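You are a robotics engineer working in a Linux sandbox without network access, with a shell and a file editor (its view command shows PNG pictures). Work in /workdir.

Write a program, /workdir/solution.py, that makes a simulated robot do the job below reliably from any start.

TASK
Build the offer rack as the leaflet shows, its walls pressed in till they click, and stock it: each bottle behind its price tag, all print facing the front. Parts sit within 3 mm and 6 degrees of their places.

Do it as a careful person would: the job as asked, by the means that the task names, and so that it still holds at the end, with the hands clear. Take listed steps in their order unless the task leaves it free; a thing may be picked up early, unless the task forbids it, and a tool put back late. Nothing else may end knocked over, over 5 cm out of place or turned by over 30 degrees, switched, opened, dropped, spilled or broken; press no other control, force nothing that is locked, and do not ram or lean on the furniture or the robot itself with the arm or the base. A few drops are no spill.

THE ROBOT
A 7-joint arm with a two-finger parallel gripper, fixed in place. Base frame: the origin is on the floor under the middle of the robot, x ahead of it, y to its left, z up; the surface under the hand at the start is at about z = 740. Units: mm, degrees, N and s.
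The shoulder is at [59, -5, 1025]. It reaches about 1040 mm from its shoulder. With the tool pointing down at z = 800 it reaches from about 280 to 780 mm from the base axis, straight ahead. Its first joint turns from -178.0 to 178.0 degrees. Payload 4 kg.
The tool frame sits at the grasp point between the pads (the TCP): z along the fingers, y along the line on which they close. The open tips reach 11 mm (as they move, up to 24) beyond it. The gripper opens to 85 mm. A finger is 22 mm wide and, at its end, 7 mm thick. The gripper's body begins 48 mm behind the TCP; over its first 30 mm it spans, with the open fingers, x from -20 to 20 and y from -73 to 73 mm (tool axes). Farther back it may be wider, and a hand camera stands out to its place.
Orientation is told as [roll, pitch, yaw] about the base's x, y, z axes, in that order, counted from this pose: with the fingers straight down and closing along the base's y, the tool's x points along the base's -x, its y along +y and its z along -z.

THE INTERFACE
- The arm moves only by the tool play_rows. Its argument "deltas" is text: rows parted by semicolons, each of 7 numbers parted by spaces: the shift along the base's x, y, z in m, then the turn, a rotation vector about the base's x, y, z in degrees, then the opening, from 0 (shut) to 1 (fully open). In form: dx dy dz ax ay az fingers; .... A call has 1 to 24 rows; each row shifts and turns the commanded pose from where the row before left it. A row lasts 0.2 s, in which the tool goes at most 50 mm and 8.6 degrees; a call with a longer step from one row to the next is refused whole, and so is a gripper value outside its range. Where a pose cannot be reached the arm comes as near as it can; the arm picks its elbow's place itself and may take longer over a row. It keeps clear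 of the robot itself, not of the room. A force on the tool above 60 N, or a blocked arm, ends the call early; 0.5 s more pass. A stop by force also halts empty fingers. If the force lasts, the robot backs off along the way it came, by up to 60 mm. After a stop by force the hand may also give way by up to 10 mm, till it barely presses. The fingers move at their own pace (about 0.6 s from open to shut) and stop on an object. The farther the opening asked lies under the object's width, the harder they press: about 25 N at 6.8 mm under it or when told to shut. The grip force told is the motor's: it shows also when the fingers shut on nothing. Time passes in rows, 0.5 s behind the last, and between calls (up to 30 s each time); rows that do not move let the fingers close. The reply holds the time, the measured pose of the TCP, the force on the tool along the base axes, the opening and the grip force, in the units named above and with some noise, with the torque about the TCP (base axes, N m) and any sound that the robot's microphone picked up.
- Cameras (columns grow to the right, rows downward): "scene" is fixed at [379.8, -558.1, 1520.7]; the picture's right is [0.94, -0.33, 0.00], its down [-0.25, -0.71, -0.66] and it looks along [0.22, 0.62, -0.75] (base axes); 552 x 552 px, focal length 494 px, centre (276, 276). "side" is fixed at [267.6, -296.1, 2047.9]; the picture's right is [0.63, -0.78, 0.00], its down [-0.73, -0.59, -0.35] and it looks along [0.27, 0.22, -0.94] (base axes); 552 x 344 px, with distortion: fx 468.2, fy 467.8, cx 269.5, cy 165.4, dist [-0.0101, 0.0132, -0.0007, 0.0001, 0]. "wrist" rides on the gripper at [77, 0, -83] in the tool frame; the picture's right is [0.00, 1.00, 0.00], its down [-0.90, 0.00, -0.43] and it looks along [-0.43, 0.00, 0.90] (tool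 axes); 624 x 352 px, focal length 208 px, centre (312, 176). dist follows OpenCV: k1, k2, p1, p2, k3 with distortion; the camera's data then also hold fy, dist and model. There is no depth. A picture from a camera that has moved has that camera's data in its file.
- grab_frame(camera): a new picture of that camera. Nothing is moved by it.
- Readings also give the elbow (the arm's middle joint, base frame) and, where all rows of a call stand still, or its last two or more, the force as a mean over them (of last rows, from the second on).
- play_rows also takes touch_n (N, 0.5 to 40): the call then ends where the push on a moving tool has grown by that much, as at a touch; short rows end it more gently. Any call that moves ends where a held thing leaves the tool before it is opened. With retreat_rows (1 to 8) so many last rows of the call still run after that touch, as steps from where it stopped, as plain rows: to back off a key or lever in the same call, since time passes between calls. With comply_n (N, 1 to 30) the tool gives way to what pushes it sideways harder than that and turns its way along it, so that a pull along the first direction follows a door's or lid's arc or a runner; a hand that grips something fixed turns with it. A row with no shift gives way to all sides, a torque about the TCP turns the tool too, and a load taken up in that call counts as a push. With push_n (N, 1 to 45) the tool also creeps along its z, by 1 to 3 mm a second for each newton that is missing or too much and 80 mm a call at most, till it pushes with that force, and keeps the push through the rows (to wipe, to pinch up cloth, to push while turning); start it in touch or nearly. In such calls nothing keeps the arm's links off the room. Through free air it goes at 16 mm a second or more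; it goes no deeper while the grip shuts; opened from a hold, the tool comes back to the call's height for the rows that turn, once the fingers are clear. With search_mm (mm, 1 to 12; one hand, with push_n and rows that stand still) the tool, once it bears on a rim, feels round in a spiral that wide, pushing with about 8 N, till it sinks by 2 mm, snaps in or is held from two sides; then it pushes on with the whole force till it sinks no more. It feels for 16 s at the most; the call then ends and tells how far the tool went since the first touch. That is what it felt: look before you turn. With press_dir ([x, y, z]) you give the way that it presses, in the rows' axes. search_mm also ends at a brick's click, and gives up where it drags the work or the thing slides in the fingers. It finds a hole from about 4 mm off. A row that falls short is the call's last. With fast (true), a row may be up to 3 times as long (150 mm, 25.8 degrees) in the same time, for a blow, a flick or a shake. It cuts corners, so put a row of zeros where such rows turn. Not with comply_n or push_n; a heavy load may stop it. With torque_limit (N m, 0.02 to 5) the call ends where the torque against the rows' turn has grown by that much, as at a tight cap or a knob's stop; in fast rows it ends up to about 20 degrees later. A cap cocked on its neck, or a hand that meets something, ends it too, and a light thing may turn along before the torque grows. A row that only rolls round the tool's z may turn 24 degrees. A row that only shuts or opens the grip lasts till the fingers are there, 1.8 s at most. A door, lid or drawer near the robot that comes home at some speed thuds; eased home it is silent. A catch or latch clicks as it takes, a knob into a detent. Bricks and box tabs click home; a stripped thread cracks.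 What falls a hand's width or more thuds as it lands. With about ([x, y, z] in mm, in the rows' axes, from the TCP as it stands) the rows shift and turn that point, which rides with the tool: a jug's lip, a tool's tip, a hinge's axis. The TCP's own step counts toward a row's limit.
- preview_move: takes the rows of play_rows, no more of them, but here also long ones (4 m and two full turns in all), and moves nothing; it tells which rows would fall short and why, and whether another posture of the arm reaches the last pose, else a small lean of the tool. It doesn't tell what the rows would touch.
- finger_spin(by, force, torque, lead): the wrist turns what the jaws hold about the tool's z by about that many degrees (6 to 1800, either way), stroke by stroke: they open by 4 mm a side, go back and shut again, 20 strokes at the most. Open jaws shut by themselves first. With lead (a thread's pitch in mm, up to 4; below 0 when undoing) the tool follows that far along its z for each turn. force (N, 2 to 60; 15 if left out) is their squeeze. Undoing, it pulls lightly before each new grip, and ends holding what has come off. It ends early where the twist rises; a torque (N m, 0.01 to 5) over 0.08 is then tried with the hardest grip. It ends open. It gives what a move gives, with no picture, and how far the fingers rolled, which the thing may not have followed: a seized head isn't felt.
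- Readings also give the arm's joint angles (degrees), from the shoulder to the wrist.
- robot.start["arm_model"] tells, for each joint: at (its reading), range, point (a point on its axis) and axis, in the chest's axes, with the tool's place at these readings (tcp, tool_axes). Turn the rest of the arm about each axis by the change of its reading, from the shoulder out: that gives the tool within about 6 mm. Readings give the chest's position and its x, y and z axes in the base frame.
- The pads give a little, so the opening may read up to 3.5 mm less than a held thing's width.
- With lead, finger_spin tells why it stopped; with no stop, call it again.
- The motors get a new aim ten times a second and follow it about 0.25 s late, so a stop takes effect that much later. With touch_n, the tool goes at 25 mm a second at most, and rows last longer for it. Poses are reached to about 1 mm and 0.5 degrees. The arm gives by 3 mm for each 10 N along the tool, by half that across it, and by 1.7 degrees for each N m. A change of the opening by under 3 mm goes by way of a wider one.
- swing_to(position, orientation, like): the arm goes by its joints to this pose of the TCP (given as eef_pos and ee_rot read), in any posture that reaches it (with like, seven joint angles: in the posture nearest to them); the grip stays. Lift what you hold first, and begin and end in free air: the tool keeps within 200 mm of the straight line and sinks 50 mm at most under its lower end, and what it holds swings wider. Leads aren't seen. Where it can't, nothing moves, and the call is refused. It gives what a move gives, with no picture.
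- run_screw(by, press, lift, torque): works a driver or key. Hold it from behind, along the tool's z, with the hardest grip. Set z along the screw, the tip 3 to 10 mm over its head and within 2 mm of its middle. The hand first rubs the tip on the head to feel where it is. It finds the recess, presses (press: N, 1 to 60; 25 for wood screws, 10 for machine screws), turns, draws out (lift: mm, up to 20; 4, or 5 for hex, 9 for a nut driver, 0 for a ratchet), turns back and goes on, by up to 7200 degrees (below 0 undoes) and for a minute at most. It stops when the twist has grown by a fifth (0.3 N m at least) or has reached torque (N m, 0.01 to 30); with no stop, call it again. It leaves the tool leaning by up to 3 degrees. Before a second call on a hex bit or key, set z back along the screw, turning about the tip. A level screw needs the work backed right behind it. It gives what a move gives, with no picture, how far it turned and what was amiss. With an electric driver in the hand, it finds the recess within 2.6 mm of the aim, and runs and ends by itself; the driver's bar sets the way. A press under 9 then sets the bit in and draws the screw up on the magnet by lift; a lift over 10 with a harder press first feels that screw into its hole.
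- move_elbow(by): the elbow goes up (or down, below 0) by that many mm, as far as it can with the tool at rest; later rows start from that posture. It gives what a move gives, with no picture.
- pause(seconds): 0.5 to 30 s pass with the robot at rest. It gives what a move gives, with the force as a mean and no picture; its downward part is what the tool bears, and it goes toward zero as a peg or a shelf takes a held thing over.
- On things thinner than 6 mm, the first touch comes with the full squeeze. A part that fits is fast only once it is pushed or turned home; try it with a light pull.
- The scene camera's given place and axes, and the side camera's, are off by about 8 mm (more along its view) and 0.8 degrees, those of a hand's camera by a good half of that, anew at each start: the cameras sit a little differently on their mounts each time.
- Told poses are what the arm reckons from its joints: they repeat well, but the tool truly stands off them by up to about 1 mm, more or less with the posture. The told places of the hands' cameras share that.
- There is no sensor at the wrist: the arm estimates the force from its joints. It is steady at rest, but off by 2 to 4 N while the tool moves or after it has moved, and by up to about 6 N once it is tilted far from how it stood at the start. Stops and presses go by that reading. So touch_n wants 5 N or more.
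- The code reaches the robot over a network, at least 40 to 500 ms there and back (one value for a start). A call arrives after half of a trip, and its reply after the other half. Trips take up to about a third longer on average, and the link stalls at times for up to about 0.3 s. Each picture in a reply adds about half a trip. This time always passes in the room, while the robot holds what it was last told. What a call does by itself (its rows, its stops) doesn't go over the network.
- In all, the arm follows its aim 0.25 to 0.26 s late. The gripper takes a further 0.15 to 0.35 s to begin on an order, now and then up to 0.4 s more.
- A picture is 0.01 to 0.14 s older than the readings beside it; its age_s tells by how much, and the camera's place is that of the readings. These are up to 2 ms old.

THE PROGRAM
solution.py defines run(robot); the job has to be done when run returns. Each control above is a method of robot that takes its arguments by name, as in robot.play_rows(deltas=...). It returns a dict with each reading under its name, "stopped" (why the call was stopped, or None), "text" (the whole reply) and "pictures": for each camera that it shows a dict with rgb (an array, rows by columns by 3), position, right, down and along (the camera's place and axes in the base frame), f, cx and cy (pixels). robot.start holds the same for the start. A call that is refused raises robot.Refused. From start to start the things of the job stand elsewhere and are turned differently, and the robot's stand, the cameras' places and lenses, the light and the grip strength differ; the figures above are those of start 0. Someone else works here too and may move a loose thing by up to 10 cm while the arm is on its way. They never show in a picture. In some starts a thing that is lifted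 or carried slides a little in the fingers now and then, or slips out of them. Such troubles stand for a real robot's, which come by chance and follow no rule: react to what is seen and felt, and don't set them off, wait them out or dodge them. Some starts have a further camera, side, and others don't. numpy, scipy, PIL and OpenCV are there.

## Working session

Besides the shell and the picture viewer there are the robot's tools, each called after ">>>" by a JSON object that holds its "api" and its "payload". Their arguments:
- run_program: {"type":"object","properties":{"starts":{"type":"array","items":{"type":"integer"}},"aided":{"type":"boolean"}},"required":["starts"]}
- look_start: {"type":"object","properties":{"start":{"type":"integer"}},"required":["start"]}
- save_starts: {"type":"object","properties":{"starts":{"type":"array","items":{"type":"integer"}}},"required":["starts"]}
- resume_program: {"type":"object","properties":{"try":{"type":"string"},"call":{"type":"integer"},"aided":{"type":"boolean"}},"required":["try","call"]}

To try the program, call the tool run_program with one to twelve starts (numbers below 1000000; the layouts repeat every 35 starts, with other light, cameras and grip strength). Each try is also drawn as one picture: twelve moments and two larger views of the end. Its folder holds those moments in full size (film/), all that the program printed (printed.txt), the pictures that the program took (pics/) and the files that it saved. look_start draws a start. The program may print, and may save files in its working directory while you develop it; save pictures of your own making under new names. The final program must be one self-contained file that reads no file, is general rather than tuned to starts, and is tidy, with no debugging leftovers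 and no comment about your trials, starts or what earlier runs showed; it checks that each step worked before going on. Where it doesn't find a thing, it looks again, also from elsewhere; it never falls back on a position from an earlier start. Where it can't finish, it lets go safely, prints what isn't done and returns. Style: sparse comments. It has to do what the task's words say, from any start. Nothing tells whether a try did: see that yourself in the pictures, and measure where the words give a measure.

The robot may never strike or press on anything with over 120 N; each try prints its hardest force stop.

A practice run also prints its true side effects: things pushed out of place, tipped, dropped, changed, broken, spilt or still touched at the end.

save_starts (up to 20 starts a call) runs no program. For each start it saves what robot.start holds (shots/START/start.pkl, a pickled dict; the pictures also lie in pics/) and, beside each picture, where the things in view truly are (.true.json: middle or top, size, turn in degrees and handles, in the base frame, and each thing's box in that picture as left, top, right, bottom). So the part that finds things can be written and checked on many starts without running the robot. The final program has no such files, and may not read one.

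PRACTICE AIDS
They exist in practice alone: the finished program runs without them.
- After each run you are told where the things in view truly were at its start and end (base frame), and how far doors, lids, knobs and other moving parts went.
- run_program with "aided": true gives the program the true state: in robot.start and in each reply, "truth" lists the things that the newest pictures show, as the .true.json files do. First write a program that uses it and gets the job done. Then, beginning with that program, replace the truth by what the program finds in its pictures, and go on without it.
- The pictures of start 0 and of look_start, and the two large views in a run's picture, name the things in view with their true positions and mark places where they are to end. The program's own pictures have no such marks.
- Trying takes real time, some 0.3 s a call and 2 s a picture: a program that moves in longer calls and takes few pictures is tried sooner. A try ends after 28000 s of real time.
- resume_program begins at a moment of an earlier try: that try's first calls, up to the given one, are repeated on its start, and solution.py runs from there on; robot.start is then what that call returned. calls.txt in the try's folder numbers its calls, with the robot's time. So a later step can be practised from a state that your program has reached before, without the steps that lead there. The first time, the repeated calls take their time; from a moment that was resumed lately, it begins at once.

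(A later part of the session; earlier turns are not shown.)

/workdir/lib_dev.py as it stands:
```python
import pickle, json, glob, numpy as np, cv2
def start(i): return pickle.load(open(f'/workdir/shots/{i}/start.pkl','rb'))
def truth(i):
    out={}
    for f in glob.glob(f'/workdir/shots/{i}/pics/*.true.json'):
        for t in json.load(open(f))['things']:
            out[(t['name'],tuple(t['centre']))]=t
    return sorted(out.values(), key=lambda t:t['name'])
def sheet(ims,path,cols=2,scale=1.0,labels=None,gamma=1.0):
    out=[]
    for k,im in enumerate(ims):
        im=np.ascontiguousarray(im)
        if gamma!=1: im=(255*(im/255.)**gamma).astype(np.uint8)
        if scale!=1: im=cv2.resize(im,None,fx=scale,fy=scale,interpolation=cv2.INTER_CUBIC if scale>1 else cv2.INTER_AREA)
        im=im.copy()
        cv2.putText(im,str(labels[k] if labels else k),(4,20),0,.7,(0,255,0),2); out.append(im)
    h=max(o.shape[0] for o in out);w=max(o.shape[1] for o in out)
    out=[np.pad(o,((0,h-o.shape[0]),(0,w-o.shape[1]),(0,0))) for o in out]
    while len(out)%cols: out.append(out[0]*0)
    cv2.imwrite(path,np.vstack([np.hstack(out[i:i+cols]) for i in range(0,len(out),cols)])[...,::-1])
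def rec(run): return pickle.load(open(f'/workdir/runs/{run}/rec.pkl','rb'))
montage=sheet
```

```bash
cd /workdir && cat src/f_arm.py src/g_job.py
```

```text
# ---------------------------------------------------------------- arm control

SAG = 14.0


class Mishap(Exception):
    """A step did not go as planned; it may be tried again."""


class Arm:
    def __init__(self, robot):
        self.robot, self.reply = robot, robot.start
        self.aim, self.gap = self.pose, 85.0
        self.part = self.hold = self.width = self.origin = None
        self.clicked = False

    @property
    def pose(self):
        turn = Rotation.from_euler("xyz", self.reply["ee_rot"], degrees=True).as_matrix()
        return Pose(np.array(self.reply["eef_pos"], float), turn @ TOOL_DOWN)

    @property
    def joints(self):
        return np.array(self.reply["joint angles"], float)

    @property
    def opening(self):
        return float(self.reply["finger_gap"])

    def holding(self, width):
        return max(1.2, width - 6) < self.opening < width + 3

    def note(self, reply):
        self.reply, part = reply, self.part
        self.clicked |= any(word in str(reply.get("heard", "")) for word in ("snap", "click"))
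        if reply["stopped"]:
            self.aim = self.pose
        if part:
            part.pose = self.pose @ self.hold.inverse()
            if not self.holding(self.width):
                self.part = None
                part.pose = self.origin if part.pose.near(self.origin, HOVER + 10, 10) else flat(*part.pose.p[:2], part.pose.yaw)
                raise Mishap(f"the {part.shape.name} slipped out of the fingers")

    def rows(self, steps, **options):
        text = ";".join(" ".join(f"{v:.6f}" for v in (*step[:3] / 1000, *step[3:], self.gap / 85)) for step in steps)
        self.note(self.robot.play_rows(deltas=text, **options))
        return self.reply["stopped"]

    def still(self, rows=1, **options):
        return self.rows([np.zeros(6)] * rows, **options)

    def grip(self, gap):
        if abs(gap - self.gap) >= 3:
            self.gap = gap
            self.still()

    def follow(self, way, pace=36, **options):
        """Straight from pose to pose; returns why the arm stopped early, if it did."""
        steps = []
        for a, b in pairwise([self.aim, *way]):
            step = a.step_to(b)
            rows = int(max(np.linalg.norm(step[:3]) / pace, np.linalg.norm(step[3:]) / min(pace, 8))) + 1
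            steps += [step / rows] * rows
        for k in range(0, len(steps), 24):
            self.aim = reduce(Pose.stepped, steps[k:k + 24], self.aim)
            if self.rows(steps[k:k + 24], **options) or not self.near(self.aim, 12, 6):
                self.aim = self.pose
                return self.reply["stopped"] or "fell short"
        return None

    def slide(self, goal, pace=36, **options):
        return self.follow([goal], pace, **options)

    def near(self, goal, distance=2.0, angle=1.2):
        return self.pose.near(goal, distance, angle)

    def go(self, goal, pace=36):
        """Straight to the goal through free air."""
        for _ in range(3):
            stopped = self.slide(goal, pace)
            if self.near(goal):
                return
            self.aim = self.pose
            if stopped and np.linalg.norm(self.reply["force"]) > 15:
                break
        if not self.near(goal, 6, 4):
            raise Mishap("the arm fell short of its pose")

    def approach(self, goal, stages, force, away=UP):
        """Feel the way to the goal, making up for the arm's own error at each stage; returns how far off it ends."""
        error = np.zeros(3)
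        for distance in stages:
            if distance < (self.pose.p - goal.p) @ away - 2:
                if self.slide(goal.shifted(distance * away - error), 4, touch_n=force):
                    break
                error = self.pose.p - self.aim.p
                error = np.clip(error - away * (error @ away), -1.5, 1.5)
        return (self.pose.p - goal.p) @ away

    def press(self, force, **options):
        stopped = self.still(5, push_n=force, press_dir=[0, 0, -1], **options)
        self.aim = self.pose
        return stopped or ""

    def resists_pull(self):
        return bool(self.slide(self.aim.raised(6), 2, touch_n=8))

    def withdraw(self, by, away=UP):
        self.slide(self.aim.shifted(by * away), 14)
        self.aim = self.aim if self.near(self.aim) else self.pose

    def jump(self, goal, like):
        reply = self.robot.swing_to(position=goal.p.tolist(), orientation=roll_pitch_yaw(goal.R @ TOOL_DOWN), like=like.tolist())
        self.aim = goal
        self.note(reply)

    def swing(self, qa, qb, goal=None, depth=0):
        """By the joints from qa to qb, in shorter hops where the robot refuses a long one."""
        goal = goal or forward(qb)[0]
        try:
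            self.jump(goal, qb)
        except self.robot.Refused:
            if depth == 3:
                self.go(goal)
            else:
                self.swing(qa, (qa + qb) / 2, None, depth + 1)
                self.swing((qa + qb) / 2, qb, goal, depth + 1)

    def route(self, obstacles):
        """Leaves room for a held part to sag in the fingers."""
        if not self.part:
            return Route(obstacles, min(85.0, self.opening))
        skin = self.part.shape.skin
        return Route(obstacles, self.opening, self.hold.local(np.vstack([skin, skin[skin[:, 2] < 12] - SAG * UP])))

    def travel(self, goal, world, then=None):
        """To any pose by a clear way, in a posture that also suits the pose `then`."""
        cost, qs = posture(goal, then or goal)
        if not np.isfinite(cost):
            cost, qs = posture(goal)
        if not np.isfinite(cost):
            raise Mishap("a pose is out of reach")
        route = self.route(world.obstacles(self.part))
        step = self.aim.step_to(goal)
        if (abs(qs[0] - self.joints).max() < 32 and np.linalg.norm(step[:2]) < 170
                and route.line_clear(self.aim, goal)):
            return self.go(goal)
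        way = self.part and route.carry(self.aim, self.joints, goal, qs[0], world.table.shape)
        if way:
            if not self.follow(way) and self.near(goal, 6, 4):
                return None
            self.aim = self.pose
        way = route.find(self.aim, self.joints, goal, qs[0])
        if way is None:
            raise Mishap("no clear way was found")
        out, path, into = way
        for pose in out[1:]:
            self.go(pose)
        for k in range(1, len(path)):
            self.swing(path[k - 1], path[k], into[0] if k == len(path) - 1 else None)
        for pose in into:
            if not self.near(pose):
                self.go(pose)


# ---------------------------------------------------------------- the job

# Survey poses: distance and bearing from the base, height, turn about the tool, outward tilt.
SURVEY = ((450, 17, 1060, -28, 0), (450, 48, 1060, -28, 0), (450, -14, 1060, -28, 0),
          (690, -6, 1070, 180, 12), (690, 18, 1070, 180, 12), (690, 42, 1070, 180, 12))
WIDER_SURVEY = ((600, 60, 1060, -90, 0), (600, 32, 1060, -90, 0), (600, 4, 1060, -90, 0),
                (520, -28, 1060, -90, 0), (400, 0, 1040, 180, -8), (400, 38, 1040, 180, -8))
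TRIES = 44


def survey_pose(distance, heading, height, turn, tilt):
    return Pose(rot(2, heading) @ (distance, 0, height), rot(2, heading) @ rot(1, -tilt) @ rot(2, turn) @ TOOL_DOWN)


def poses_over_plinth(world):
    """The plinth seen with the hand turned four ways tells how the camera sits on its mount."""
    middle = world.plinth.pose.p
    frame, route = flat(*middle[:2], bearing(middle)), Route(world.obstacles(), 85)
    for turn, x, y in ((180, -40, -50), (90, 0, -10), (-90, -80, 20), (-25, -30, 60)):
        poses = (frame @ Pose(np.array([x - tilt, y, height]), rot(1, -tilt) @ rot(2, turn) @ TOOL_DOWN)
                 for height, tilt in product((170, 215, 260), (8, 25, -10)))
        yield from islice((pose for pose in poses if posture(pose)[0] < 4 and route.clearance(pose) > 30), 1)


class Job:
    def __init__(self, robot):
        self.robot, self.arm, self.world = robot, Arm(robot), World()
        self.lost, self.calibrated, self.doubts, self.alarms = True, False, [], []
        self.tries, self.placings, self.misses = Counter(), Counter(), defaultdict(lambda: np.zeros(3))
        self.errors = Mishap, robot.Refused, ValueError, IndexError

    def travel(self, goal, then=None):
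        self.arm.travel(goal, self.world, then)

    # ------------------------------------------------------------ looking

    def look(self):
        picture = self.robot.grab_frame(camera="wrist")["pictures"]["wrist"]
        return self.world.view(picture, self.arm.pose, self.arm.opening)

    def views_from(self, poses):
        for pose in poses:
            try:
                self.travel(pose)
            except Mishap:
                continue
            self.arm.grip(85)
            yield self.look()

    def survey(self):
        """Find everything from high up, and from further places if something is missing."""
        world = self.world
        views = self.doubts + list(self.views_from(survey_pose(*place) for place in SURVEY))
        if not views or world.find_all(views):
            views += self.views_from(survey_pose(*place) for place in WIDER_SURVEY)
            if not views or PLINTH in world.find_all(views):
                raise Mishap("the plinth was not found")
        if not self.calibrated:
            views += self.views_from(poses_over_plinth(world))
            world.calibrate(views)
            world.find_all(views)
            self.calibrated = True

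    def confirm(self, views, thing):
        """Measure the thing afresh, and make sure that nothing else in sight has been moved."""
        world = self.world
        gone = world.vanished(views[-1:], self.arm.part)
        if world.over_rack(thing.middle) and not world.track_rack(views):
            gone.append(world.plinth)
        if thing is not world.plinth and not world.track(views, thing):
            gone.append(thing)
        for lost in gone:
            # An alarm that two surveys have not borne out is not heeded again.
            if sum(shape is lost.shape and np.linalg.norm(point - lost.middle) < 10 for shape, point in self.alarms) < 2:
                self.alarms.append((lost.shape, lost.middle))
                self.doubts = self.doubts[-1:] + views[-1:] * (self.arm.part is None)
                raise Mishap(f"the {lost.shape.name} is not where it was")

    def examine(self, thing, near):
        """Measure a thing from two sides, or from more till its label has been read."""
        views = []
        for view in self.views_from(islice(viewpoints(self.world, thing, near), 5)):
            views.append(view)
            if len(views) > 1:
                self.confirm(views, thing)
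                if self.world.turn_by_label(views, thing):
                    break
        return views

    # ------------------------------------------------------------ handling

    def take(self, part, pick, views):
        """Close the fingers on the part."""
        arm, planned = self.arm, part.pose
        away = UP if part.upright else -pick.entry.R[:, 2]
        arm.grip(pick.gap)
        self.travel(pick.entry.shifted(HOVER * away), pick.closing)
        self.confirm(views + [self.look()], part)
        entry, closing = (part.pose @ planned.inverse() @ pose for pose in (pick.entry, pick.closing))
        if not arm.near(entry.shifted(HOVER * away), 8, 10):
            raise Mishap(f"the {part.shape.name} has shifted")
        self.doubts = []
        arm.go(entry.shifted(HOVER * away))
        stages, force = ((15, -5), 5) if pick.by_foot else ((15, 0), 9)
        if arm.approach(entry, stages, force, away) > 5:
            arm.withdraw(HOVER, away)
            raise Mishap(f"the fingers met something above the {part.shape.name}")
        if pick.closing is not pick.entry:
            arm.slide(closing, 6)
        width = FOOT if pick.by_foot else part.shape.width
        arm.grip(min(width + 7, pick.gap))
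        arm.grip(0)
        if not arm.holding(width):
            arm.grip(pick.gap)
            arm.withdraw(HOVER, away)
            raise Mishap(f"the fingers missed the {part.shape.name}")
        hold = pick.hold @ Pose(closing.local(arm.pose.p) * (1, 0, 1), np.eye(3))
        arm.part, arm.hold, arm.width, arm.origin, part.askew = part, hold, width, part.pose, False

    def let_go(self, pose, gap, away=UP):
        arm = self.arm
        arm.part.pose, arm.part = pose, None
        arm.grip(gap)
        arm.withdraw(HOVER, away)

    def stand(self, rest, pedestal=None):
        """Stand the held part on the table or on a bottle's cap."""
        arm, world = self.arm, self.world
        goal = rest @ arm.hold
        self.travel(goal.raised(30 if pedestal else HOVER), goal)
        if arm.approach(goal, (22, -35), 5) > arm.part.shape.bite + 2:
            world.clutter = np.vstack([world.clutter, rest.apply(arm.part.shape.skin)])
            arm.withdraw(20)
            raise Mishap(f"something is in the way of the {arm.part.shape.name}")
        self.let_go(rest, arm.width + 13, -goal.R[:, 2] if pedestal else UP)

    def drag(self, part, move):
        """Press on a lying part with the shut fingers and pull it along."""
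        arm, touch = self.arm, move.pick.entry
        arm.grip(0)
        self.travel(touch.raised(HOVER), touch)
        arm.approach(touch, (10, -25), 5)
        arm.slide(arm.aim.shifted(move.stroke), 7, push_n=8, press_dir=[0, 0, -1])
        arm.aim, part.pose = arm.pose, move.goal
        arm.withdraw(HOVER)

    def carry_to(self, place):
        """Bring the held part over its place in the rack."""
        arm, world, shape = self.arm, self.world, self.arm.part.shape
        goal = world.plinth.pose @ place @ arm.hold
        front = -world.plinth.pose.R[:, 1] * (shape.lift > HOVER)
        for distance in (22, 14, 7, 0):
            wait = goal.raised(shape.lift).shifted(distance * front)
            if posture(goal, wait)[0] < posture(goal)[0] + 6:
                break
        self.travel(wait, goal)
        self.confirm([self.look()], world.plinth)
        arm.go((world.plinth.pose @ place @ arm.hold).raised(shape.lift))

    def put(self, place):
        """Lower the held part into its place and let go of it there."""
        arm, part = self.arm, self.arm.part
        shape, pose = part.shape, self.world.plinth.pose @ place
        goal = pose @ arm.hold
        arm.clicked = False
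        if isinstance(shape, Bottle):
            home = arm.approach(goal, (22, 6, -12), 6) < shape.bite + 1
        else:
            home = self.insert(goal, shape)
        if not home:
            arm.slide(goal.raised(shape.lift + SAG), 8)
            raise Mishap(f"the {shape.name} did not go into its place")
        self.let_go(pose, shape.release_gap)
        part.place = place if shape.clicks else None

    def insert(self, goal, shape):
        """Feel a foot into its pocket, and press a wall till it clicks; False if it does not go home."""
        arm = self.arm
        stages, too_high = (FOOT + 16, FOOT + 3, -6), FOOT + SAG + 5
        height = arm.approach(goal, stages, 7)
        if height > too_high and shape is DIVIDER and self.dab(goal, height):
            height = arm.approach(goal, stages, 7)
        if arm.clicked or height > too_high:
            return arm.clicked
        within = height < FOOT / 2
        if not within and shape is HEADER:
            within = self.dab(goal, height)
        if not (within or arm.clicked):
            within = "sank" in arm.press(14 if shape.clicks else 9, search_mm=4) or arm.pose.p[2] - goal.p[2] < FOOT / 2
        if not shape.clicks or arm.clicked:
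            return within or arm.clicked
        for force in (14, 20, 26) if within else ():
            if not arm.clicked:
                arm.press(force)
        arm.press(2)
        return arm.clicked or arm.resists_pull()

    def dab(self, goal, rim):
        """Try points round the aim till the wall gets past the rim: rubbed about, it would only tilt."""
        arm = self.arm
        for radius, heading in product((1.8, 3.4), (90, 270, 0, 180, 45, 225, 135, 315)):
            spot = goal.shifted(self.world.plinth.pose.R @ rot(2, heading) @ (radius, 0, 0))
            arm.slide(goal.raised(rim + 7), 4)
            if arm.approach(spot, (rim + 5, rim - 14), 7) < rim - 4.5 or arm.clicked:
                return True
        return False

    def put_away(self):
        """Free the hand: stand the part on bare table, or else put it back, or else down right here."""
        arm = self.arm
        for last_resort in (False, False, True):
            try:
                if arm.part:
                    self.stand(not last_resort and rest_for(self.world, arm.part, arm.hold)[1] or arm.origin)
            except self.errors as mishap:
                print(mishap)
        if arm.part:
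            arm.approach(arm.aim, (-400,), 5)
            self.let_go(arm.part.pose, arm.width + 13)

    def shift_plinth(self):
        """Slide the plinth nearer if some place on it is beyond the arm."""
        arm, world = self.arm, self.world
        shift = plan_shift(world)
        if shift is None:
            return
        hold, gap, width, there = shift
        arm.grip(gap)
        self.travel((world.plinth.pose @ hold).raised(75), world.plinth.pose @ hold)
        self.confirm([self.look()], world.plinth)
        grip = world.plinth.pose @ hold
        arm.go(grip.raised(30))
        if arm.approach(grip, (12, 0), 8) < 3:
            arm.grip(0)
            if arm.holding(width):
                arm.slide(there @ hold, 5)
                world.move_rack(there)
            arm.grip(gap)
        arm.withdraw(75)
        self.confirm([self.look()], world.plinth)

    # ------------------------------------------------------------ the steps

    def choose(self, shape, place):
        """The part to work on, and the hand's likely pose at it. One that is under way comes first."""
        world = self.world
        parts = [thing for thing in world.loose if thing.shape is shape]
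        if not parts:
            raise Mishap(f"no {shape.name} was found")
        for part in parts:
            if world.over_rack(part.middle) or part.pose.p[2] > TABLE + 60:
                return part, self.arm.aim
        move, part = min(((plan_move(world, part, place), part) for part in parts), key=lambda option: option[0].cost)
        return part, move.pick.entry if move.pick else self.arm.aim

    def accept(self, part, placings):
        """Take a tag or bottle as done if it is seen in its place. Each correction allows it a little more."""
        if isinstance(part.shape, Bottle):
            part.place = self.world.place_near(part, min(1.6 + 0.12 * placings, 2.8), min(2.6 + 0.35 * placings, 5.4))
        elif not part.shape.clicks:
            part.place = self.world.place_near(part, 4, 8)
        return part.place

    def perform(self, part, move, views):
        arm, world = self.arm, self.world
        if not move.pick:
            raise Mishap(f"the {part.shape.name} cannot be reached")
        if move.stroke is not None:
            return self.drag(part, move)
        self.take(part, move.pick, views)
        if not move.nudge:
            arm.withdraw(HOVER)
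            if not move.place:
                return self.stand(move.goal, move.pedestal)
            self.carry_to(move.place)
        elif not arm.resists_pull():
            arm.slide((world.plinth.pose @ move.place @ arm.hold).raised(max(6, part.pose.p[2] - move.goal.p[2])), 2, touch_n=8)
        self.put(move.place)

    def advance(self, shape, place):
        """Bring a part one move nearer to this place, or else clear the way for it."""
        world = self.world
        part, near = self.choose(shape, place)
        views = self.examine(part, near)
        if views and self.accept(part, self.placings[place]):
            return
        move = plan_move(world, part, place)
        if move.pedestal:
            self.examine(move.pedestal, move.pick.entry)
            move = plan_move(world, part, place)
        for thing, plan in clearings(world, part) if move.cost >= HOPELESS else ():
            if (clearing := plan()).cost < HOPELESS:
                views = self.examine(thing, clearing.pick.entry)
                return self.perform(thing, plan(), views)
        if move.nudge and isinstance(shape, Bottle):
            if self.placings[place] > 1:
                self.misses[place] += 0.7 * (world.plinth.pose.local(part.pose.p) - move.place.p) * (1, 1, 0)
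            move = replace(move, place=move.place.shifted(-self.misses[place].clip(-2, 2)))
        self.perform(part, move, views)
        self.placings[place] += bool(move.place)

    def recover(self):
        """Free the hand and find everything again."""
        if self.world.things:
            self.put_away()
            self.arm.withdraw(25)
        self.survey()
        self.lost = False
        if all(thing.upright and not self.world.over_rack(thing.middle) for thing in self.world.loose):
            self.shift_plinth()

    def open_steps(self):
        return [(shape, place) for shape, place in STEPS if not self.world.part_at(place)]

    def complete(self):
        """Work through the open steps in their order; False if one of them will not succeed."""
        while steps := self.open_steps():
            self.tries[steps[0]] += 1
            if self.tries[steps[0]] > TRIES:
                return False
            try:
                self.recover() if self.lost else self.advance(*steps[0])
            except self.errors as mishap:
                print(mishap)
                self.lost = True
        return True

    def check(self, place):
        """Look at a tag or bottle once more, and take it as loose again if it has been put out of place."""
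        part = self.world.part_at(place)
        try:
            self.examine(part, self.arm.aim)
            self.accept(part, self.placings[place] + 5)
        except self.errors as mishap:
            print(mishap)
            part.place, self.lost = None, True

    def run(self):
        for shape, place in STEPS:
            if self.complete() and not shape.clicks:
                self.check(place)
        self.complete()
        try:
            self.put_away()
            self.travel(survey_pose(*SURVEY[0]))
        except self.errors as mishap:
            print(mishap)
        missing = [shape.name for shape, _ in self.open_steps()]
        print("Not in place: " + ", ".join(missing) if missing else "The rack is built and stocked.")


def run(robot):
    Job(robot).run()
```

```bash
cd /workdir && cat dev/vc.py dev/z1.py dev/w2.py dev/s1.py dev/spy.py dev/stress.py dev/lg.sh dev/f1.sh
```

```text
"""Loads the present sources and the snapshots of a dev run."""
import sys,os,time,functools; sys.path.insert(0,'/workdir')
from lib_dev import *
for n in('a_geometry','b_shapes','c_kin','d1_view','d2_fit','d3_world','e_plan','f_arm','g_job'):
    f=f'/workdir/src/{n}.py';exec(compile(open(f).read(),f,'exec'))
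np.set_printoptions(suppress=True,linewidth=170,precision=2)
KIND={'rack plinth':PLINTH,'red header board':HEADER,'blue front fence':FENCE,'grey divider':DIVIDER,'brown price tag':IRON_TAG,'purple price tag':LUTEIN_TAG,'small iron bottle':IRON,'small lutein bottle':LUTEIN,'leaflet':LEAFLET}
NAMED={s.name:s for s in KIND.values()}
def tpose(t):
    p=flat(*t['centre'][:2],t['yaw']+(90 if 'div' in t['name'] else 0),t['centre'][2]-t['size'][2]/2)
    return p@flat(0,-96.5,0,0) if t['name']=='leaflet' else p
@functools.lru_cache(2)
def load(run): return [pickle.load(open(f'/workdir/runs/{run}/{n}.pkl','rb')) for n in('rec2','snap')]
def scene(run,s):
    REC=load(run)[0];P=lambda p:p and Pose(*p);w=World()
    w.things=[Thing(NAMED[n],P(p),P(pl),a) for n,p,pl,a in s['things']]
    w.plinth=next((t for t in w.things if t.shape is PLINTH),None)
    if s['table'] is not None: w.table=Thing(Table(s['table']),HERE)
    w.top,w.mount,w.tint,w.clutter,w.room=s['top'],P(s['mount']),s['tint'],s['clutter'],s['room']
    views=[]
    for k,tool,gap in s['views']:
        r=REC[k][1];pic=r['pictures']['wrist'];v=w.view(dict(pic,rgb=cv2.imdecode(pic['rgb'],1)),P(tool),gap);v.truth=r.get('truth',[]);views.append(v)
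    pick=lambda k:None if k is None else w.things[k]
    return w,views,pick(s['thing']),pick(s['held'])
def at(run,call): return scene(run,next(s for s in load(run)[1] if s['call']>=call))
def true_of(views,th):
    c=[t for v in views[::-1] for t in v.truth if KIND.get(t['name']) is th.shape]
    return min(c,key=lambda t:np.linalg.norm(t['centre']-th.middle),default=None)
def err(views,th):
    t=true_of(views,th)
    if t is None: return 'unseen'
    tilt=np.degrees(np.arccos(np.clip(th.pose.R[2,2],-1,1)))
    return f"{th.shape.name[:9]} e{(th.middle-t['centre']).round(1).tolist()} yaw {wrap(th.pose.yaw-tpose(t).yaw,th.shape.period):.1f} tilt {tilt:.0f}/{t['tilt']}{' askew' if th.askew else ''}"
COL=np.array([(200,160,110),(70,35,10),(255,255,255),(230,20,20),(80,200,255),(70,70,80),(150,50,230),(255,230,0),(0,200,0),(0,0,0)],'u1')
def overlay(V,things,extra=None):
    d,p,o=V.render(things);im=(255*(V.rgb/255)**.7).astype('u1');o2=np.kron(o,np.ones((2,2),'i1'))
    im[cv2.morphologyEx((o2+1).astype('u1'),cv2.MORPH_GRADIENT,np.ones((2,2)))>0]=(0,255,0)
    if extra is not None:
        u,z=V.project(extra);r,c,ok=V.index(u,z);im[r[ok],c[ok]]=(255,0,255)
    return im
def paints(V): return COL[V.odds.argmax(0)]
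def show(ims,cols=2,scale=1.0):
    if os.path.exists('/tmp/a.png'): os.remove('/tmp/a.png')
    montage(ims,'/tmp/a.png',cols,scale)
"""Tracking of things that lie askew (or are taken to), against the truth."""
exec(open('/workdir/dev/vc.py').read())
import glob
def odd(t,sh):
    if t['tilt']<3: return False
    z=t['centre'][2]-TABLE
    return not(abs(z-24.5)<1.6 if isinstance(sh,Bottle) else any(abs(z-r.apply(sh.height/2*UP)[2])<2.5 for r in sh.rests()[1:]))
for run in sorted(os.path.basename(r) for a in sys.argv[1:] for r in glob.glob(f'/workdir/runs/{a}*')):
    try: REC,SN=load(run)
    except Exception: continue
    n=0
    for s in SN:
        if s['kind']!='confirm' or s['thing'] is None: continue
        nm,p,pl,a=s['things'][s['thing']];th=Thing(NAMED[nm],Pose(*p))
        if th.shape is PLINTH: continue
        c=[t for k,_,_ in s['views'][::-1] for t in REC[k][1].get('truth',[]) if KIND.get(t['name']) is th.shape]
        t=min(c,key=lambda t:np.linalg.norm(t['centre']-th.middle),default=None)
        if t is None or np.linalg.norm(t['centre']-th.middle)>50 or not(a or odd(t,th.shape)): continue
        n+=1
        if run=='015_start107' and n%3: continue
        w,views,th,held=scene(run,s);b=err(views,th);t0=time.time();ok=w.track(views,th)
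        print(run[4:],s['call'],len(views),'|',b,'->',err(views,th)[9:],ok,f'q{quality(w.backdrops(views,th),th):.2f} {time.time()-t0:.1f}s',flush=True)
exec(open('/workdir/dev/vc.py').read())
from collections import defaultdict
G=defaultdict(list)
for run in sys.argv[1:]:
    for s in load(run)[1]:
        if s['kind']=='confirm' and s['things'][s['thing']][0]!='plinth':
            w,V,th,held=scene(run,s);t=true_of(V,th);e0=err(V,th);inr=w.over_rack(th.middle)
            if inr: w.track_rack(V)
            ok=w.track(V,th);q=quality(w.backdrops(V,th),th);w.turn_by_label(V,th)
            e=np.linalg.norm((th.middle-t['centre'])[:3]) if t else 99
            dy=abs(wrap(th.pose.yaw-tpose(t).yaw,th.shape.period)) if t and t['tilt']<5 else 0
            if not ok or e>2.5 or dy>4 or th.askew or q<0.5: print(run[-3:],s['call'],ok,f'q{q:.2f}',e0,'->',err(V,th))
            else: G[type(th.shape).__name__,th.shape.clicks,bool(inr)].append((q,e,dy))
for k in G: print(k,len(G[k]),np.percentile(G[k],(0,10,50,90,100),axis=0).T.round(2).tolist())
"""Replays the surveys of runs with the present code."""
exec(open('/workdir/dev/vc.py').read())
for a in sys.argv[1:]:
    run,*calls=a.split(':')
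    for s in load(run)[1]:
        if s['kind']!='survey' or calls and str(s['call']) not in calls: continue
        w,views,th,held=scene(run,s);t0=time.time();m=w.find_all(views)
        bad=[]
        for t in w.things:
            if t.shape is LEAFLET: continue
            tr=true_of(views,t);e=np.linalg.norm(t.middle-tr['centre']) if tr else 99
            tilt=np.degrees(np.arccos(np.clip(t.pose.R[2,2],-1,1)))
            if e>5 or abs(tilt-tr['tilt'])>8 or t.shape is PLINTH and abs(wrap(t.pose.yaw-tpose(tr).yaw))>3: bad.append(err(views,t))
        print(run,s['call'],len(views),f'{time.time()-t0:.0f}s','missing',[x.name for x in m],bad,flush=True)


import pickle, time, traceback
KIND={'rack plinth':PLINTH,'red header board':HEADER,'blue front fence':FENCE,'grey divider':DIVIDER,'brown price tag':IRON_TAG,'purple price tag':LUTEIN_TAG,'small iron bottle':IRON,'small lutein bottle':LUTEIN,'leaflet':LEAFLET}
REC=[];LAST={'truth':[]};LOG=open('log.txt','w')
def say(*a): print(*a,file=LOG,flush=True)
def tpose(t):
    p=flat(*t['centre'][:2],t['yaw']+(90 if 'div' in t['name'] else 0),t['centre'][2]-t['size'][2]/2)
    return p@flat(0,-96.5,0,0) if t['name']=='leaflet' else p
def err(th):
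    c=[t for t in LAST['truth'] if KIND.get(t['name']) is th.shape]
    t=min(c,key=lambda t:np.linalg.norm(t['centre']-th.middle),default=None)
    if t is None: return f'{th.shape.name} unseen'
    if th.shape is LEAFLET: return f'leaflet {(th.pose.p-tpose(t).p).round().tolist()}'
    tilt=np.degrees(np.arccos(np.clip(th.pose.R[2,2],-1,1)))
    return f"{th.shape.name} at {th.middle.round().astype(int).tolist()} e{(th.middle-t['centre']).round(1).tolist()} yaw {wrap(th.pose.yaw-tpose(t).yaw,th.shape.period):.1f} tilt {tilt:.0f}/{t['tilt']}{' askew' if th.askew else ''}"
class Spy:
    def __init__(s,r): s.r=r;s.start=r.start;s.Refused=r.Refused;REC.append(('start',{k:v for k,v in r.start.items() if k!='pictures'}))
    def __getattr__(s,n):
        def f(**k):
            try: r=getattr(s.r,n)(**k)
            except s.r.Refused as e: say(f'{len(REC)} {n} REFUSED {e}');REC.append((n,str(e)));raise
            keep={a:b for a,b in r.items() if a!='pictures'}
            if n=='grab_frame':
                LAST['truth']=r.get('truth',[]);pic=dict(r['pictures']['wrist']);pic['rgb']=cv2.imencode('.png',np.asarray(pic['rgb']))[1];keep['pictures']={'wrist':pic}
                say(len(REC),'PIC')
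            elif 't' in r:
                who='<'.join(fr.name for fr in traceback.extract_stack()[::-1][1:8] if fr.name not in('slide','still','w','g','rows','jump'))
                say(f"{len(REC)} t{r['t']} {who} { {a:b for a,b in k.items() if a not in('deltas','position','orientation','like','press_dir')} or ''} {r['eef_pos']} {r['ee_rot']} F{r['force']} g{r['finger_gap']}/{r['grasp_force']} q{np.round(r['joint angles']).astype(int).tolist()} {r.get('heard','')} {(r['stopped'] or '').replace('; the commanded pose is now the measured one','').replace('the force on the tool changed by as much as was asked','touch')[:200]}")
            REC.append((n,keep))
            return r
        return f
def hook(cls,name,after):
    orig=getattr(cls,name)
    def w(s,*a,**k):
        try: r=orig(s,*a,**k)
        except Mishap as e: say('# MISHAP in',name,e);raise
        except Exception: say('# ERROR',traceback.format_exc());raise
        after(s,r,*a);return r
    setattr(cls,name,w)
def off(w,th):
    ds=[(w.plinth.pose@way).inverse()@th.pose for sh,pl in STEPS if sh is th.shape for way in ways(sh,pl)]
    d=min(ds,key=lambda d:np.linalg.norm(d.p)+abs(d.yaw)/100);return f'off {d.p.round(1).tolist()} {d.yaw:.1f}'
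def true_offs(T):
    pl=next((tpose(t) for t in T if t['name']=='rack plinth'),None);out=[]
    for sh,place in STEPS if pl else ():
        c=[((pl@place).inverse()@tpose(t),t) for t in T if KIND.get(t['name']) is sh]
        d,t=min(c,key=lambda d:np.linalg.norm(d[0].p),default=(None,None))
        out.append(d and (d.p,wrap(d.yaw,sh.period),t['tilt']))
    return out
def after_accept(s,r,part,n):
    if s.world.over_rack(part.middle):
        k=min(range(11),key=lambda k:np.linalg.norm((s.world.plinth.pose@STEPS[k][1]).p-part.pose.p));t=(true_offs(LAST['truth']) or [None]*11)[k]
        say('# ACCEPT',k,n,bool(r),off(s.world,part),'true',t and (t[0].round(1).tolist(),round(t[1]),t[2]))
hook(Job,'confirm',lambda s,r,v,th:say('# confirm',len(v),err(th)))
hook(Job,'examine',lambda s,r,th,near:say('# examined',len(r),err(th)))
hook(Job,'accept',after_accept)
hook(Job,'take',lambda s,r,th,pick,v:say('# took',th.shape.name,f'lean {pick.hold.lean:.0f} cost {pick.cost:.1f} gap {pick.gap:.0f} foot {pick.by_foot} tipped {pick.entry is not pick.closing}'))
hook(Job,'drag',lambda s,r,th,m:say('# dragged',th.shape.name,m.stroke.round().tolist(),f'cost {m.cost:.0f} lean {m.pick.entry.lean:.0f}'))
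hook(Job,'advance',lambda s,r,*a:None)
hook(Job,'recover',lambda s,r:None)
hook(World,'find_all',lambda s,r,v:say('# found',len(v),'missing',[x.name for x in r],*['\n#   '+err(t) for t in s.things if not t.place]))
hook(World,'turn_by_label',lambda s,r,v,th:r or say('# label unread',len(v)))
SNAP=[]
def snap(kind,job_or_world,views,thing):
    w=getattr(job_or_world,'world',job_or_world);P=lambda p:p and (p.p,p.R)
    SNAP.append(dict(kind=kind,call=len(REC),views=[(v.number,P(v.tool),v.gap) for v in views],thing=w.things.index(thing) if thing in w.things else None,
        held=w.things.index(JOB[0].arm.part) if JOB[0].arm.part in w.things else None,
        things=[(t.shape.name,P(t.pose),P(t.place),t.askew) for t in w.things],table=w.table and w.table.shape.corners[:len(w.table.shape.corners)//2]+0.5*UP,top=w.top,mount=P(w.mount),tint=w.tint,clutter=w.clutter.astype('f4'),room=w.room.astype('f4')))
JOB=[]
def before(cls,name,f):
    orig=getattr(cls,name)
    def w(s,*a,**k): f(s,*a);return orig(s,*a,**k)
    setattr(cls,name,w)
before(Job,'confirm',lambda s,v,th:snap('confirm',s,v,th))
before(World,'find_all',lambda s,v:snap('survey',s,v,None))
hook(Job,'look',lambda s,r:setattr(r,'number',len(REC)-1))
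def run(robot):
    t0=time.time();job=Job(Spy(robot));JOB.append(job)
    try: job.run()
    except Exception as e: print('ERR',repr(e)[:300],[f.name for f in traceback.extract_tb(e.__traceback__)])
    try:
        job.look();o=true_offs(LAST['truth'])
        print('offs',' '.join('?' if t is None else f'{np.linalg.norm(t[0]):.1f}/{t[1]:.0f}' for t in o[5:]),'walls',round(max([np.linalg.norm(t[0]) for t in o[:5] if t],default=-1),1),end=' ')
    except Exception as e: print(repr(e))
    pickle.dump(REC,open('rec2.pkl','wb'));pickle.dump(SNAP,open('snap.pkl','wb'))
    print('real',round(time.time()-t0),'cpu',round(time.process_time()),'pics',sum(n=='grab_frame' for n,_ in REC))


# Practice only: lets held parts fall on purpose, to exercise the recovery.
DROP={'left':4,'at':None};RNG=np.random.default_rng()
def arm_drop(s,r,th,pick,v):
    DROP['at']=None
    if DROP['left'] and RNG.random()<(0.45 if isinstance(th.shape,Bottle) else 0.15 if pick.by_foot else 0.3): DROP['at']=int(RNG.choice([0,0,1,2,2]))
hook(Job,'take',arm_drop)
plain=Spy.__getattr__
def dropping(s,n):
    f=plain(s,n)
    def g(**k):
        arm=JOB[0].arm if JOB else None
        if n in('play_rows','swing_to') and arm and arm.part and DROP['at'] is not None and 'touch_n' not in k and 'push_n' not in k:
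            DROP['at']-=1
            if DROP['at']<0:
                DROP['at']=None;DROP['left']-=1
                if n=='swing_to':
                    d=(np.array(k['position'])-arm.pose.p)*(1,1,0)*RNG.uniform(.2,.9);m=int(np.linalg.norm(d)/22)+1
                    rows=[[*(d/m/1000),0,0,0,0] for _ in range(min(m,18))]
                else: rows=[[float(v) for v in r.split()] for r in k['deltas'].split(';')]
                j=len(rows)-2 if n=='swing_to' else int(RNG.integers(len(rows)));j=max(j,0)
                rows+=[[0]*7 for _ in range(max(0,j+6-len(rows)))]
                for r in rows[j:j+3]: r[6]=(arm.width+4)/85
                say('# DROP',arm.part.shape.name,n,'row',j,'of',len(rows),'hold lean',round(arm.hold.lean),'from',arm.part.pose.p.round().tolist())
                reply=plain(s,'play_rows')(deltas=';'.join(' '.join(f'{v:.6f}' for v in r) for r in rows[:24]))
                reply['stopped']=reply['stopped'] or 'dropped'
                return reply
        return f(**k)
    return g
Spy.__getattr__=dropping
#!/bin/bash
# the program's notes of a run, without the lists of the surveys
grep -n '^#' /workdir/runs/$1/log.txt | grep -v -E '#   |# confirm|MISHAP in (confirm|examine|take)|label unread' | sed 's/# MISHAP in [a-z]* /!! /; s/ foot False//; s/ tipped False//' | cut -c1-${2:-150}
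#!/bin/bash
cd /workdir; export OMP_NUM_THREADS=1; python3 dev/f1.py 015 016 017 > /tmp/f1a.txt 2>&1 & python3 dev/f1.py 018 019 02 > /tmp/f1b.txt 2>&1; wait; cat /tmp/f1a.txt /tmp/f1b.txt > /tmp/f1.txt; wc -l /tmp/f1.txt; grep -E "BAD|rror" /tmp/f1.txt; echo; grep -v BAD /tmp/f1.txt | grep -E "askew|turned [0-9][0-9]| c 0.[012]"
```

```bash
cd /workdir && cat dev/b2.py dev/b4.py dev/f1.py dev/fake.py
```

```text
"""Error of a racked bottle's measured offset, against the truth; per view too."""
exec(open('/workdir/dev/vc.py').read())
import glob
def true_plinth(T):
    pl=next((tpose(t) for t in T if t['name']=='rack plinth'),None)
    if pl is None: return None
    A=[(0,0)];B=[pl.p[:2]]
    for sh,place in STEPS[:7]:
        c=[np.array(t['centre'][:2]) for t in T if KIND.get(t['name']) is sh and np.linalg.norm(np.array(t['centre'][:2])-(pl@place).p[:2])<3]
        if c: A.append(place.p[:2]);B.append(c[0])
    A=np.array(A,float);B=np.array(B,float);W=np.r_[2.5,np.ones(len(A)-1)]
    best=[]
    for yaw in pl.yaw+np.linspace(-.5,.5,11):
        r=B-A@rot(2,yaw)[:2,:2].T;c=np.average(r,0,W);best.append((W@((r-c)**2).sum(1),yaw,c))
    _,yaw,c=min(best,key=FIRST);return flat(*np.clip(c,pl.p[:2]-.5,pl.p[:2]+.5),yaw)
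def cases(args):
    for run in sorted(os.path.basename(r) for a in args for r in glob.glob(f'/workdir/runs/{a}*')):
        SN=load(run)[1]
        for k,s in enumerate(SN):
            if s['kind']!='confirm' or 'bottle' not in s['things'][s['thing']][0] or s['held'] is not None: continue
            if k+1<len(SN) and SN[k+1]['views'][0][0]==s['views'][0][0]: continue
            p=Pose(*s['things'][s['thing']][1])
            if abs(p.p[2]-762)>2 or p.R[2,2]<.99: continue
            w,V,th,_=scene(run,s);T=list({(t['name'],tuple(t['centre'])):t for v in V for t in v.truth}.values());pl=true_plinth(T);t=true_of(V,th)
            if pl and t and t['tilt']<2: yield run,s['call'],w,V,th,pl.local(np.array(t['centre'],float))[:2]
if __name__=='__main__':
    R=[];S=[]
    for run,call,w,V,th,tr in cases(sys.argv[1:]):
        w.track_rack(V);w.track(V,th);e=w.plinth.pose.local(th.pose.p)[:2]-tr
        d=np.mean([unit(th.middle-v.camera.p) for v in V],0)@w.plinth.pose.R
        R.append([int(run[-3:]),call,len(V),*e,*d[:2],*tr])
        for v in V:
            keep=w.plinth.pose,th.pose
            w.track_rack([v]);w.track([v],th);e=w.plinth.pose.local(th.pose.p)[:2]-tr
            d=(th.middle-v.camera.p)@w.plinth.pose.R;S.append([*e,*d,*tr])
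            w.move_rack(keep[0]);th.pose=keep[1]
    np.save('/tmp/R.npy',R);np.save('/tmp/S.npy',S)
import numpy as np;np.set_printoptions(precision=2,suppress=True,linewidth=160)
R=np.load('/tmp/R.npy');S=np.load('/tmp/S.npy');e=R[:,3:5]
print(len(R),'mean',e.mean(0),'std',e.std(0),'norm pct',np.percentile(np.hypot(*e.T),(50,90,97,100)))
for name,m in (('rear',R[:,8]>5),('front',R[:,8]<5),('left',R[:,7]<0),('right',R[:,7]>0)): print(name,e[m].mean(0),e[m].std(0))
d=S[:,2:5];h=np.hypot(*d[:,:2].T);ang=np.degrees(np.arctan2(h,-d[:,2]));u=d[:,:2]/h[:,None]
al=(S[:,:2]*u).sum(1);ac=S[:,0]*u[:,1]-S[:,1]*u[:,0]
for a,b in((15,25),(25,35),(35,45),(45,70)):
    m=(ang>=a)&(ang<b);print(a,b,m.sum(),'along',np.median(al[m]).round(2),al[m].std().round(2),'across',ac[m].mean().round(2),ac[m].std().round(2))
"""Fallen things in recorded close views: the tracked pose against the truth."""
exec(open('/workdir/dev/vc.py').read())
import glob
def cases(args):
    for run in sorted(os.path.basename(r) for a in args for r in glob.glob(f'/workdir/runs/{a}*') if os.path.exists(r+'/snap.pkl')):
        last=None;n=0
        for s in load(run)[1]:
            if s['kind']!='confirm' or s['held'] is not None or s['thing'] is None or len(s['views'])!=2: continue
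            name,p,pl,a=s['things'][s['thing']]
            if name=='plinth': continue
            T=[t for k,_,_ in s['views'] for t in load(run)[0][k][1].get('truth',[]) if KIND.get(t['name']) is NAMED[name]]
            mid=Pose(*p).apply(NAMED[name].height/2*UP)
            t=min(T,key=lambda t:np.linalg.norm(t['centre']-mid),default=None)
            if t is None or np.linalg.norm(t['centre']-mid)>40 or (t['tilt']<4 and not a and p[1][2,2]>.99): continue
            if last and last[0]==name and np.linalg.norm(np.subtract(t['centre'],last[1]))<6:
                n+=1
                if n>1: continue
            else: n=0
            last=name,t['centre']
            yield run,s
if __name__=='__main__':
    for run,s in cases(sys.argv[1:]):
        w,views,th,_=scene(run,s);t0=time.time();before=th.pose
        ok=w.track(views,th);b=w.backdrops(views,th);t=true_of(views,th)
        e=np.linalg.norm(th.middle-t['centre']);tilt=np.degrees(np.arccos(np.clip(th.pose.R[2,2],-1,1)))
        bad=not ok or e>3.5 or abs(tilt-t['tilt'])>5
        print('BAD' if bad else '   ',run[:3],run[-3:],s['call'],ok,err(views,th),f"q {quality(b,th):.2f} c {closeness(b,th):.2f} turned {np.linalg.norm(before.step_to(th.pose)[3:]):.0f} z{t['centre'][2]-740:.0f} {time.time()-t0:.1f}s",flush=True)
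"""Kinematic stand-in: runs Job over the saved layouts without the simulator."""
import sys,time,pickle,traceback; sys.path.insert(0,'/workdir')
import lib_dev
for n in('a_geometry','b_shapes','c_kin','d1_view','d2_fit','d3_world','e_plan','f_arm','g_job'):
    f=f'/workdir/src/{n}.py';exec(compile(open(f).read(),f,'exec'))
KIND={'rack plinth':PLINTH,'red header board':HEADER,'blue front fence':FENCE,'grey divider':DIVIDER,'brown price tag':IRON_TAG,'purple price tag':LUTEIN_TAG,'small iron bottle':IRON,'small lutein bottle':LUTEIN,'leaflet':LEAFLET}
def tpose(t):
    p=flat(*t['centre'][:2],t['yaw']+(90 if 'div' in t['name'] else 0),TABLE)
    return p@flat(0,-96.5,0,0) if t['name']=='leaflet' else p
Real=World
CLUT=next(s for s in pickle.load(open('/workdir/runs/013_start101/snap.pkl','rb')) if s['kind']=='confirm')['clutter'].astype(float);CLUT=CLUT[(CLUT[:,1]<-100)&(CLUT[:,0]>300)]
class World(Real):
    def load(s,T):
        s.things=[Thing(KIND[t['name']],tpose(t)) for t in T if t['name'] in KIND and not(t['name']=='leaflet' and t['centre'][1]<-300)]
        s.plinth=next(t for t in s.things if t.shape is PLINTH);s.x0=min(t.pose.p[0] for t in s.things)-40;s.y0=s.plinth.pose.p[1]
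        ys=[t.pose.p[1] for t in s.things if t.shape is not LEAFLET];s.y0=(max(ys)+min(ys))/2+370;s.x0-=10
        s.table=Thing(Table(np.array([(s.x0+a,b,TABLE) for a in(0,730) for b in(-650,s.y0)])),HERE)
        s.clutter=CLUT+(s.x0-254,s.y0-592,0);s.top=s.table.shape.distance(GROUND-10*UP)<-1
        free=cKDTree(s.clutter[:,:2]).query(GROUND[...,:2])[0]>5
        s.room=CELL*cv2.distanceTransform(np.uint8(s.top&free),cv2.DIST_L2,5)
    def view(s,*a): return None
    def find_all(s,views):
        if not s.things: s.load(s.T)
        return []
    def calibrate(s,views): pass
    def vanished(s,*a): return []
    def track(s,*a): return True
    track_rack=turn_by_label=track
class Robot:
    class Refused(Exception): pass
    def __init__(s,st):
        s.start=st;s.q=np.array(st['joint angles'],float);s.pose=Arm(s).pose;s.gap=85;s.t=0;s.pics=0;s.bad=0
    def rep(s):
        return {'eef_pos':s.pose.p,'ee_rot':Rotation.from_matrix(s.pose.R@TOOL_DOWN).as_euler('xyz',degrees=True),'joint angles':s.q,'finger_gap':max(s.gap,s.job.arm.width or 0),'stopped':None,'force':[0,0,0],'heard':'snap'}
    def play_rows(s,deltas,**k):
        for r in deltas.split(';'):
            v=np.array(r.split(),float);s.pose=s.pose.stepped(np.r_[v[:3]*1000,v[3:6]]);s.gap=v[6]*85;s.t+=.2
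            if not np.isfinite(postures(s.pose)[1].min()): s.bad+=1
            else: s.q=nearest_posture(s.pose,s.q)
        s.t+=.8
        return s.rep()
    def swing_to(s,position,orientation,like):
        s.pose=Pose(np.array(position),Rotation.from_euler('xyz',orientation,degrees=True).as_matrix()@TOOL_DOWN);s.t+=1+abs(np.array(like)-s.q).max()/20;s.q=np.array(like)
        return s.rep()
    def grab_frame(s,camera): s.pics+=1;return {'pictures':{'wrist':None}}
def make(i):
    r=Robot(lib_dev.start(i));job=r.job=Job(r);job.world.T=lib_dev.truth(i);arm=job.arm;job.notes=[]
    oa=arm.approach
    arm.approach=lambda goal,stages,force,away=UP: oa(goal,[max(d,0) for d in stages],force,away)
    arm.holding=lambda w: True
    ot,os_,ov=job.take,job.stand,job.views_from
    def take(part,pick,views):
        if pick.cost>4: job.notes.append(f'{part.shape.name[:6]} pick {pick.cost:.0f}')
        if len(views)<2: job.notes.append(f'{part.shape.name[:6]} views {len(views)}')
        ot(part,pick,views)
    def stand(*a): job.notes.append('stand '+arm.part.shape.name[:6]);os_(*a)
    otr=job.travel
    def travel(*a):
        try: otr(*a)
        except Mishap as e: job.notes.append(f'[{e} {traceback.extract_stack()[-2].name}]');raise
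    job.take,job.stand,job.travel=take,stand,travel
    return job,r
if __name__=='__main__':
    for i in map(int,sys.argv[1:]) if sys.argv[1:] else range(35):
        job,r=make(i);t0=time.time()
        try: job.run()
        except Exception as e: traceback.print_exc()
        print(i,'seated',len(job.world.seated),'t',round(r.t),'pics',r.pics,'bad',r.bad,'cpu',round(time.time()-t0),job.notes,flush=True)
```

```bash
cd /workdir && cp -r src src_old7 && export OMP_NUM_THREADS=1 && (timeout 550 python3 dev/w2.py 018_start141 017_start128 016_start117 > /tmp/w2a.txt 2>&1 & timeout 550 python3 dev/w2.py 018_start144 017_start131 016_start120 > /tmp/w2b.txt 2>&1; wait; cat /tmp/w2a.txt /tmp/w2b.txt)
```

```text
141 129 True q0.82 front fen e[1.8, -0.2, 0.0] yaw 0.9 tilt 0/0 -> front fen e[2.5, 1.0, 0.0] yaw 0.2 tilt 0/0
141 306 False q-0.03 iron bott e[53.1, 51.5, 0.5] yaw 1.1 tilt 0/0 -> iron bott e[53.1, 51.5, 0.5] yaw 1.1 tilt 0/0
141 402 True q0.62 divider e[2.1, 1.2, 0.6] yaw -0.2 tilt 95/95 -> divider e[2.4, 1.1, 0.6] yaw 0.2 tilt 95/95
141 411 True q0.67 divider e[2.4, 1.1, 0.6] yaw 0.2 tilt 95/95 -> divider e[2.4, 1.1, 0.6] yaw 0.2 tilt 95/95
141 520 True q0.67 lutein pr e[1.0, 1.0, 0.0] yaw -0.0 tilt 0/0 -> lutein pr e[2.6, 1.4, 0.0] yaw -1.4 tilt 0/0
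141 652 True q0.48 iron bott e[4.2, 0.3, 0.5] yaw 179.4 tilt 90/89 -> iron bott e[2.3, -0.6, 0.5] yaw -179.7 tilt 90/89
128 183 True q0.49 divider e[-0.4, 1.4, 0.0] yaw 0.0 tilt 0/0 -> divider e[-0.3, 1.0, 0.0] yaw 0.1 tilt 0/0
117 480 True q0.42 lutein bo e[-0.7, -1.8, -0.5] yaw 0.5 tilt 0/0 -> lutein bo e[-0.6, -1.1, -0.5] yaw -0.5 tilt 0/0
117 499 True q0.44 iron bott e[-1.0, -0.5, -0.5] yaw 0.1 tilt 0/0 -> iron bott e[-0.1, -0.4, -0.5] yaw 0.2 tilt 0/0
('Plate', True, False) 58 [[0.57, 0.67, 0.8, 0.85, 0.88], [0.14, 0.56, 1.12, 1.93, 2.38], [0.0, 0.0, 0.18, 0.66, 0.87]]
('Bottle', False, False) 38 [[0.51, 0.65, 0.68, 0.73, 0.75], [0.54, 0.84, 1.35, 2.12, 2.4], [0.0, 0.09, 0.47, 1.21, 1.41]]
('Plate', False, False) 13 [[0.6, 0.63, 0.71, 0.77, 0.78], [0.45, 0.56, 0.83, 2.1, 2.36], [0.03, 0.07, 0.44, 0.97, 1.31]]
('Plate', False, True) 12 [[0.6, 0.61, 0.63, 0.66, 0.72], [0.85, 0.88, 1.34, 1.93, 1.99], [0.01, 0.18, 0.43, 0.7, 0.74]]
('Bottle', False, True) 40 [[0.53, 0.55, 0.62, 0.66, 0.68], [0.59, 0.89, 1.43, 1.91, 2.32], [0.01, 0.11, 0.48, 1.19, 2.82]]
144 56 True q0.78 header bo e[-0.7, -0.4, 0.9] yaw -0.0 tilt 106/106 askew -> header bo e[-0.3, -0.3, 0.9] yaw -0.0 tilt 107/106 askew
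144 68 True q0.78 header bo e[-0.3, -0.3, 0.9] yaw 0.0 tilt 107/106 askew -> header bo e[-0.2, -0.1, 1.1] yaw 0.1 tilt 106/106 askew
120 199 False q0.43 divider e[-0.9, 0.8, 0.6] yaw -0.2 tilt 95/95 -> divider e[-0.9, 0.8, 0.6] yaw -0.2 tilt 95/95
120 767 True q0.50 lutein bo e[-0.3, 1.2, 0.5] yaw 1.6 tilt 0/0 -> lutein bo e[-0.2, 1.1, 0.5] yaw -0.1 tilt 0/0
120 829 True q0.49 lutein bo e[-0.8, 0.1, -0.5] yaw -0.9 tilt 0/0 -> lutein bo e[-0.8, 1.0, -0.5] yaw 0.1 tilt 0/0
120 853 True q0.47 lutein bo e[-0.1, -0.1, -0.5] yaw -0.5 tilt 0/0 -> lutein bo e[-0.9, 1.0, -0.5] yaw -0.5 tilt 0/0
('Plate', True, False) 60 [[0.59, 0.64, 0.79, 0.86, 0.89], [0.08, 0.34, 0.76, 1.25, 1.73], [0.0, 0.0, 0.29, 0.65, 1.27]]
('Bottle', False, False) 44 [[0.52, 0.58, 0.68, 0.73, 0.75], [0.52, 0.56, 0.9, 1.37, 1.6], [0.0, 0.06, 0.6, 1.56, 3.29]]
('Plate', False, False) 17 [[0.62, 0.64, 0.7, 0.75, 0.78], [0.26, 0.47, 0.59, 1.13, 1.17], [0.02, 0.09, 0.44, 1.71, 2.36]]
('Plate', False, True) 12 [[0.61, 0.61, 0.67, 0.71, 0.72], [0.43, 0.51, 0.73, 1.61, 1.63], [0.0, 0.02, 0.1, 0.3, 0.45]]
('Bottle', False, True) 39 [[0.53, 0.55, 0.61, 0.65, 0.69], [0.54, 0.71, 0.91, 1.87, 2.41], [0.0, 0.28, 0.58, 1.19, 1.47]]
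```

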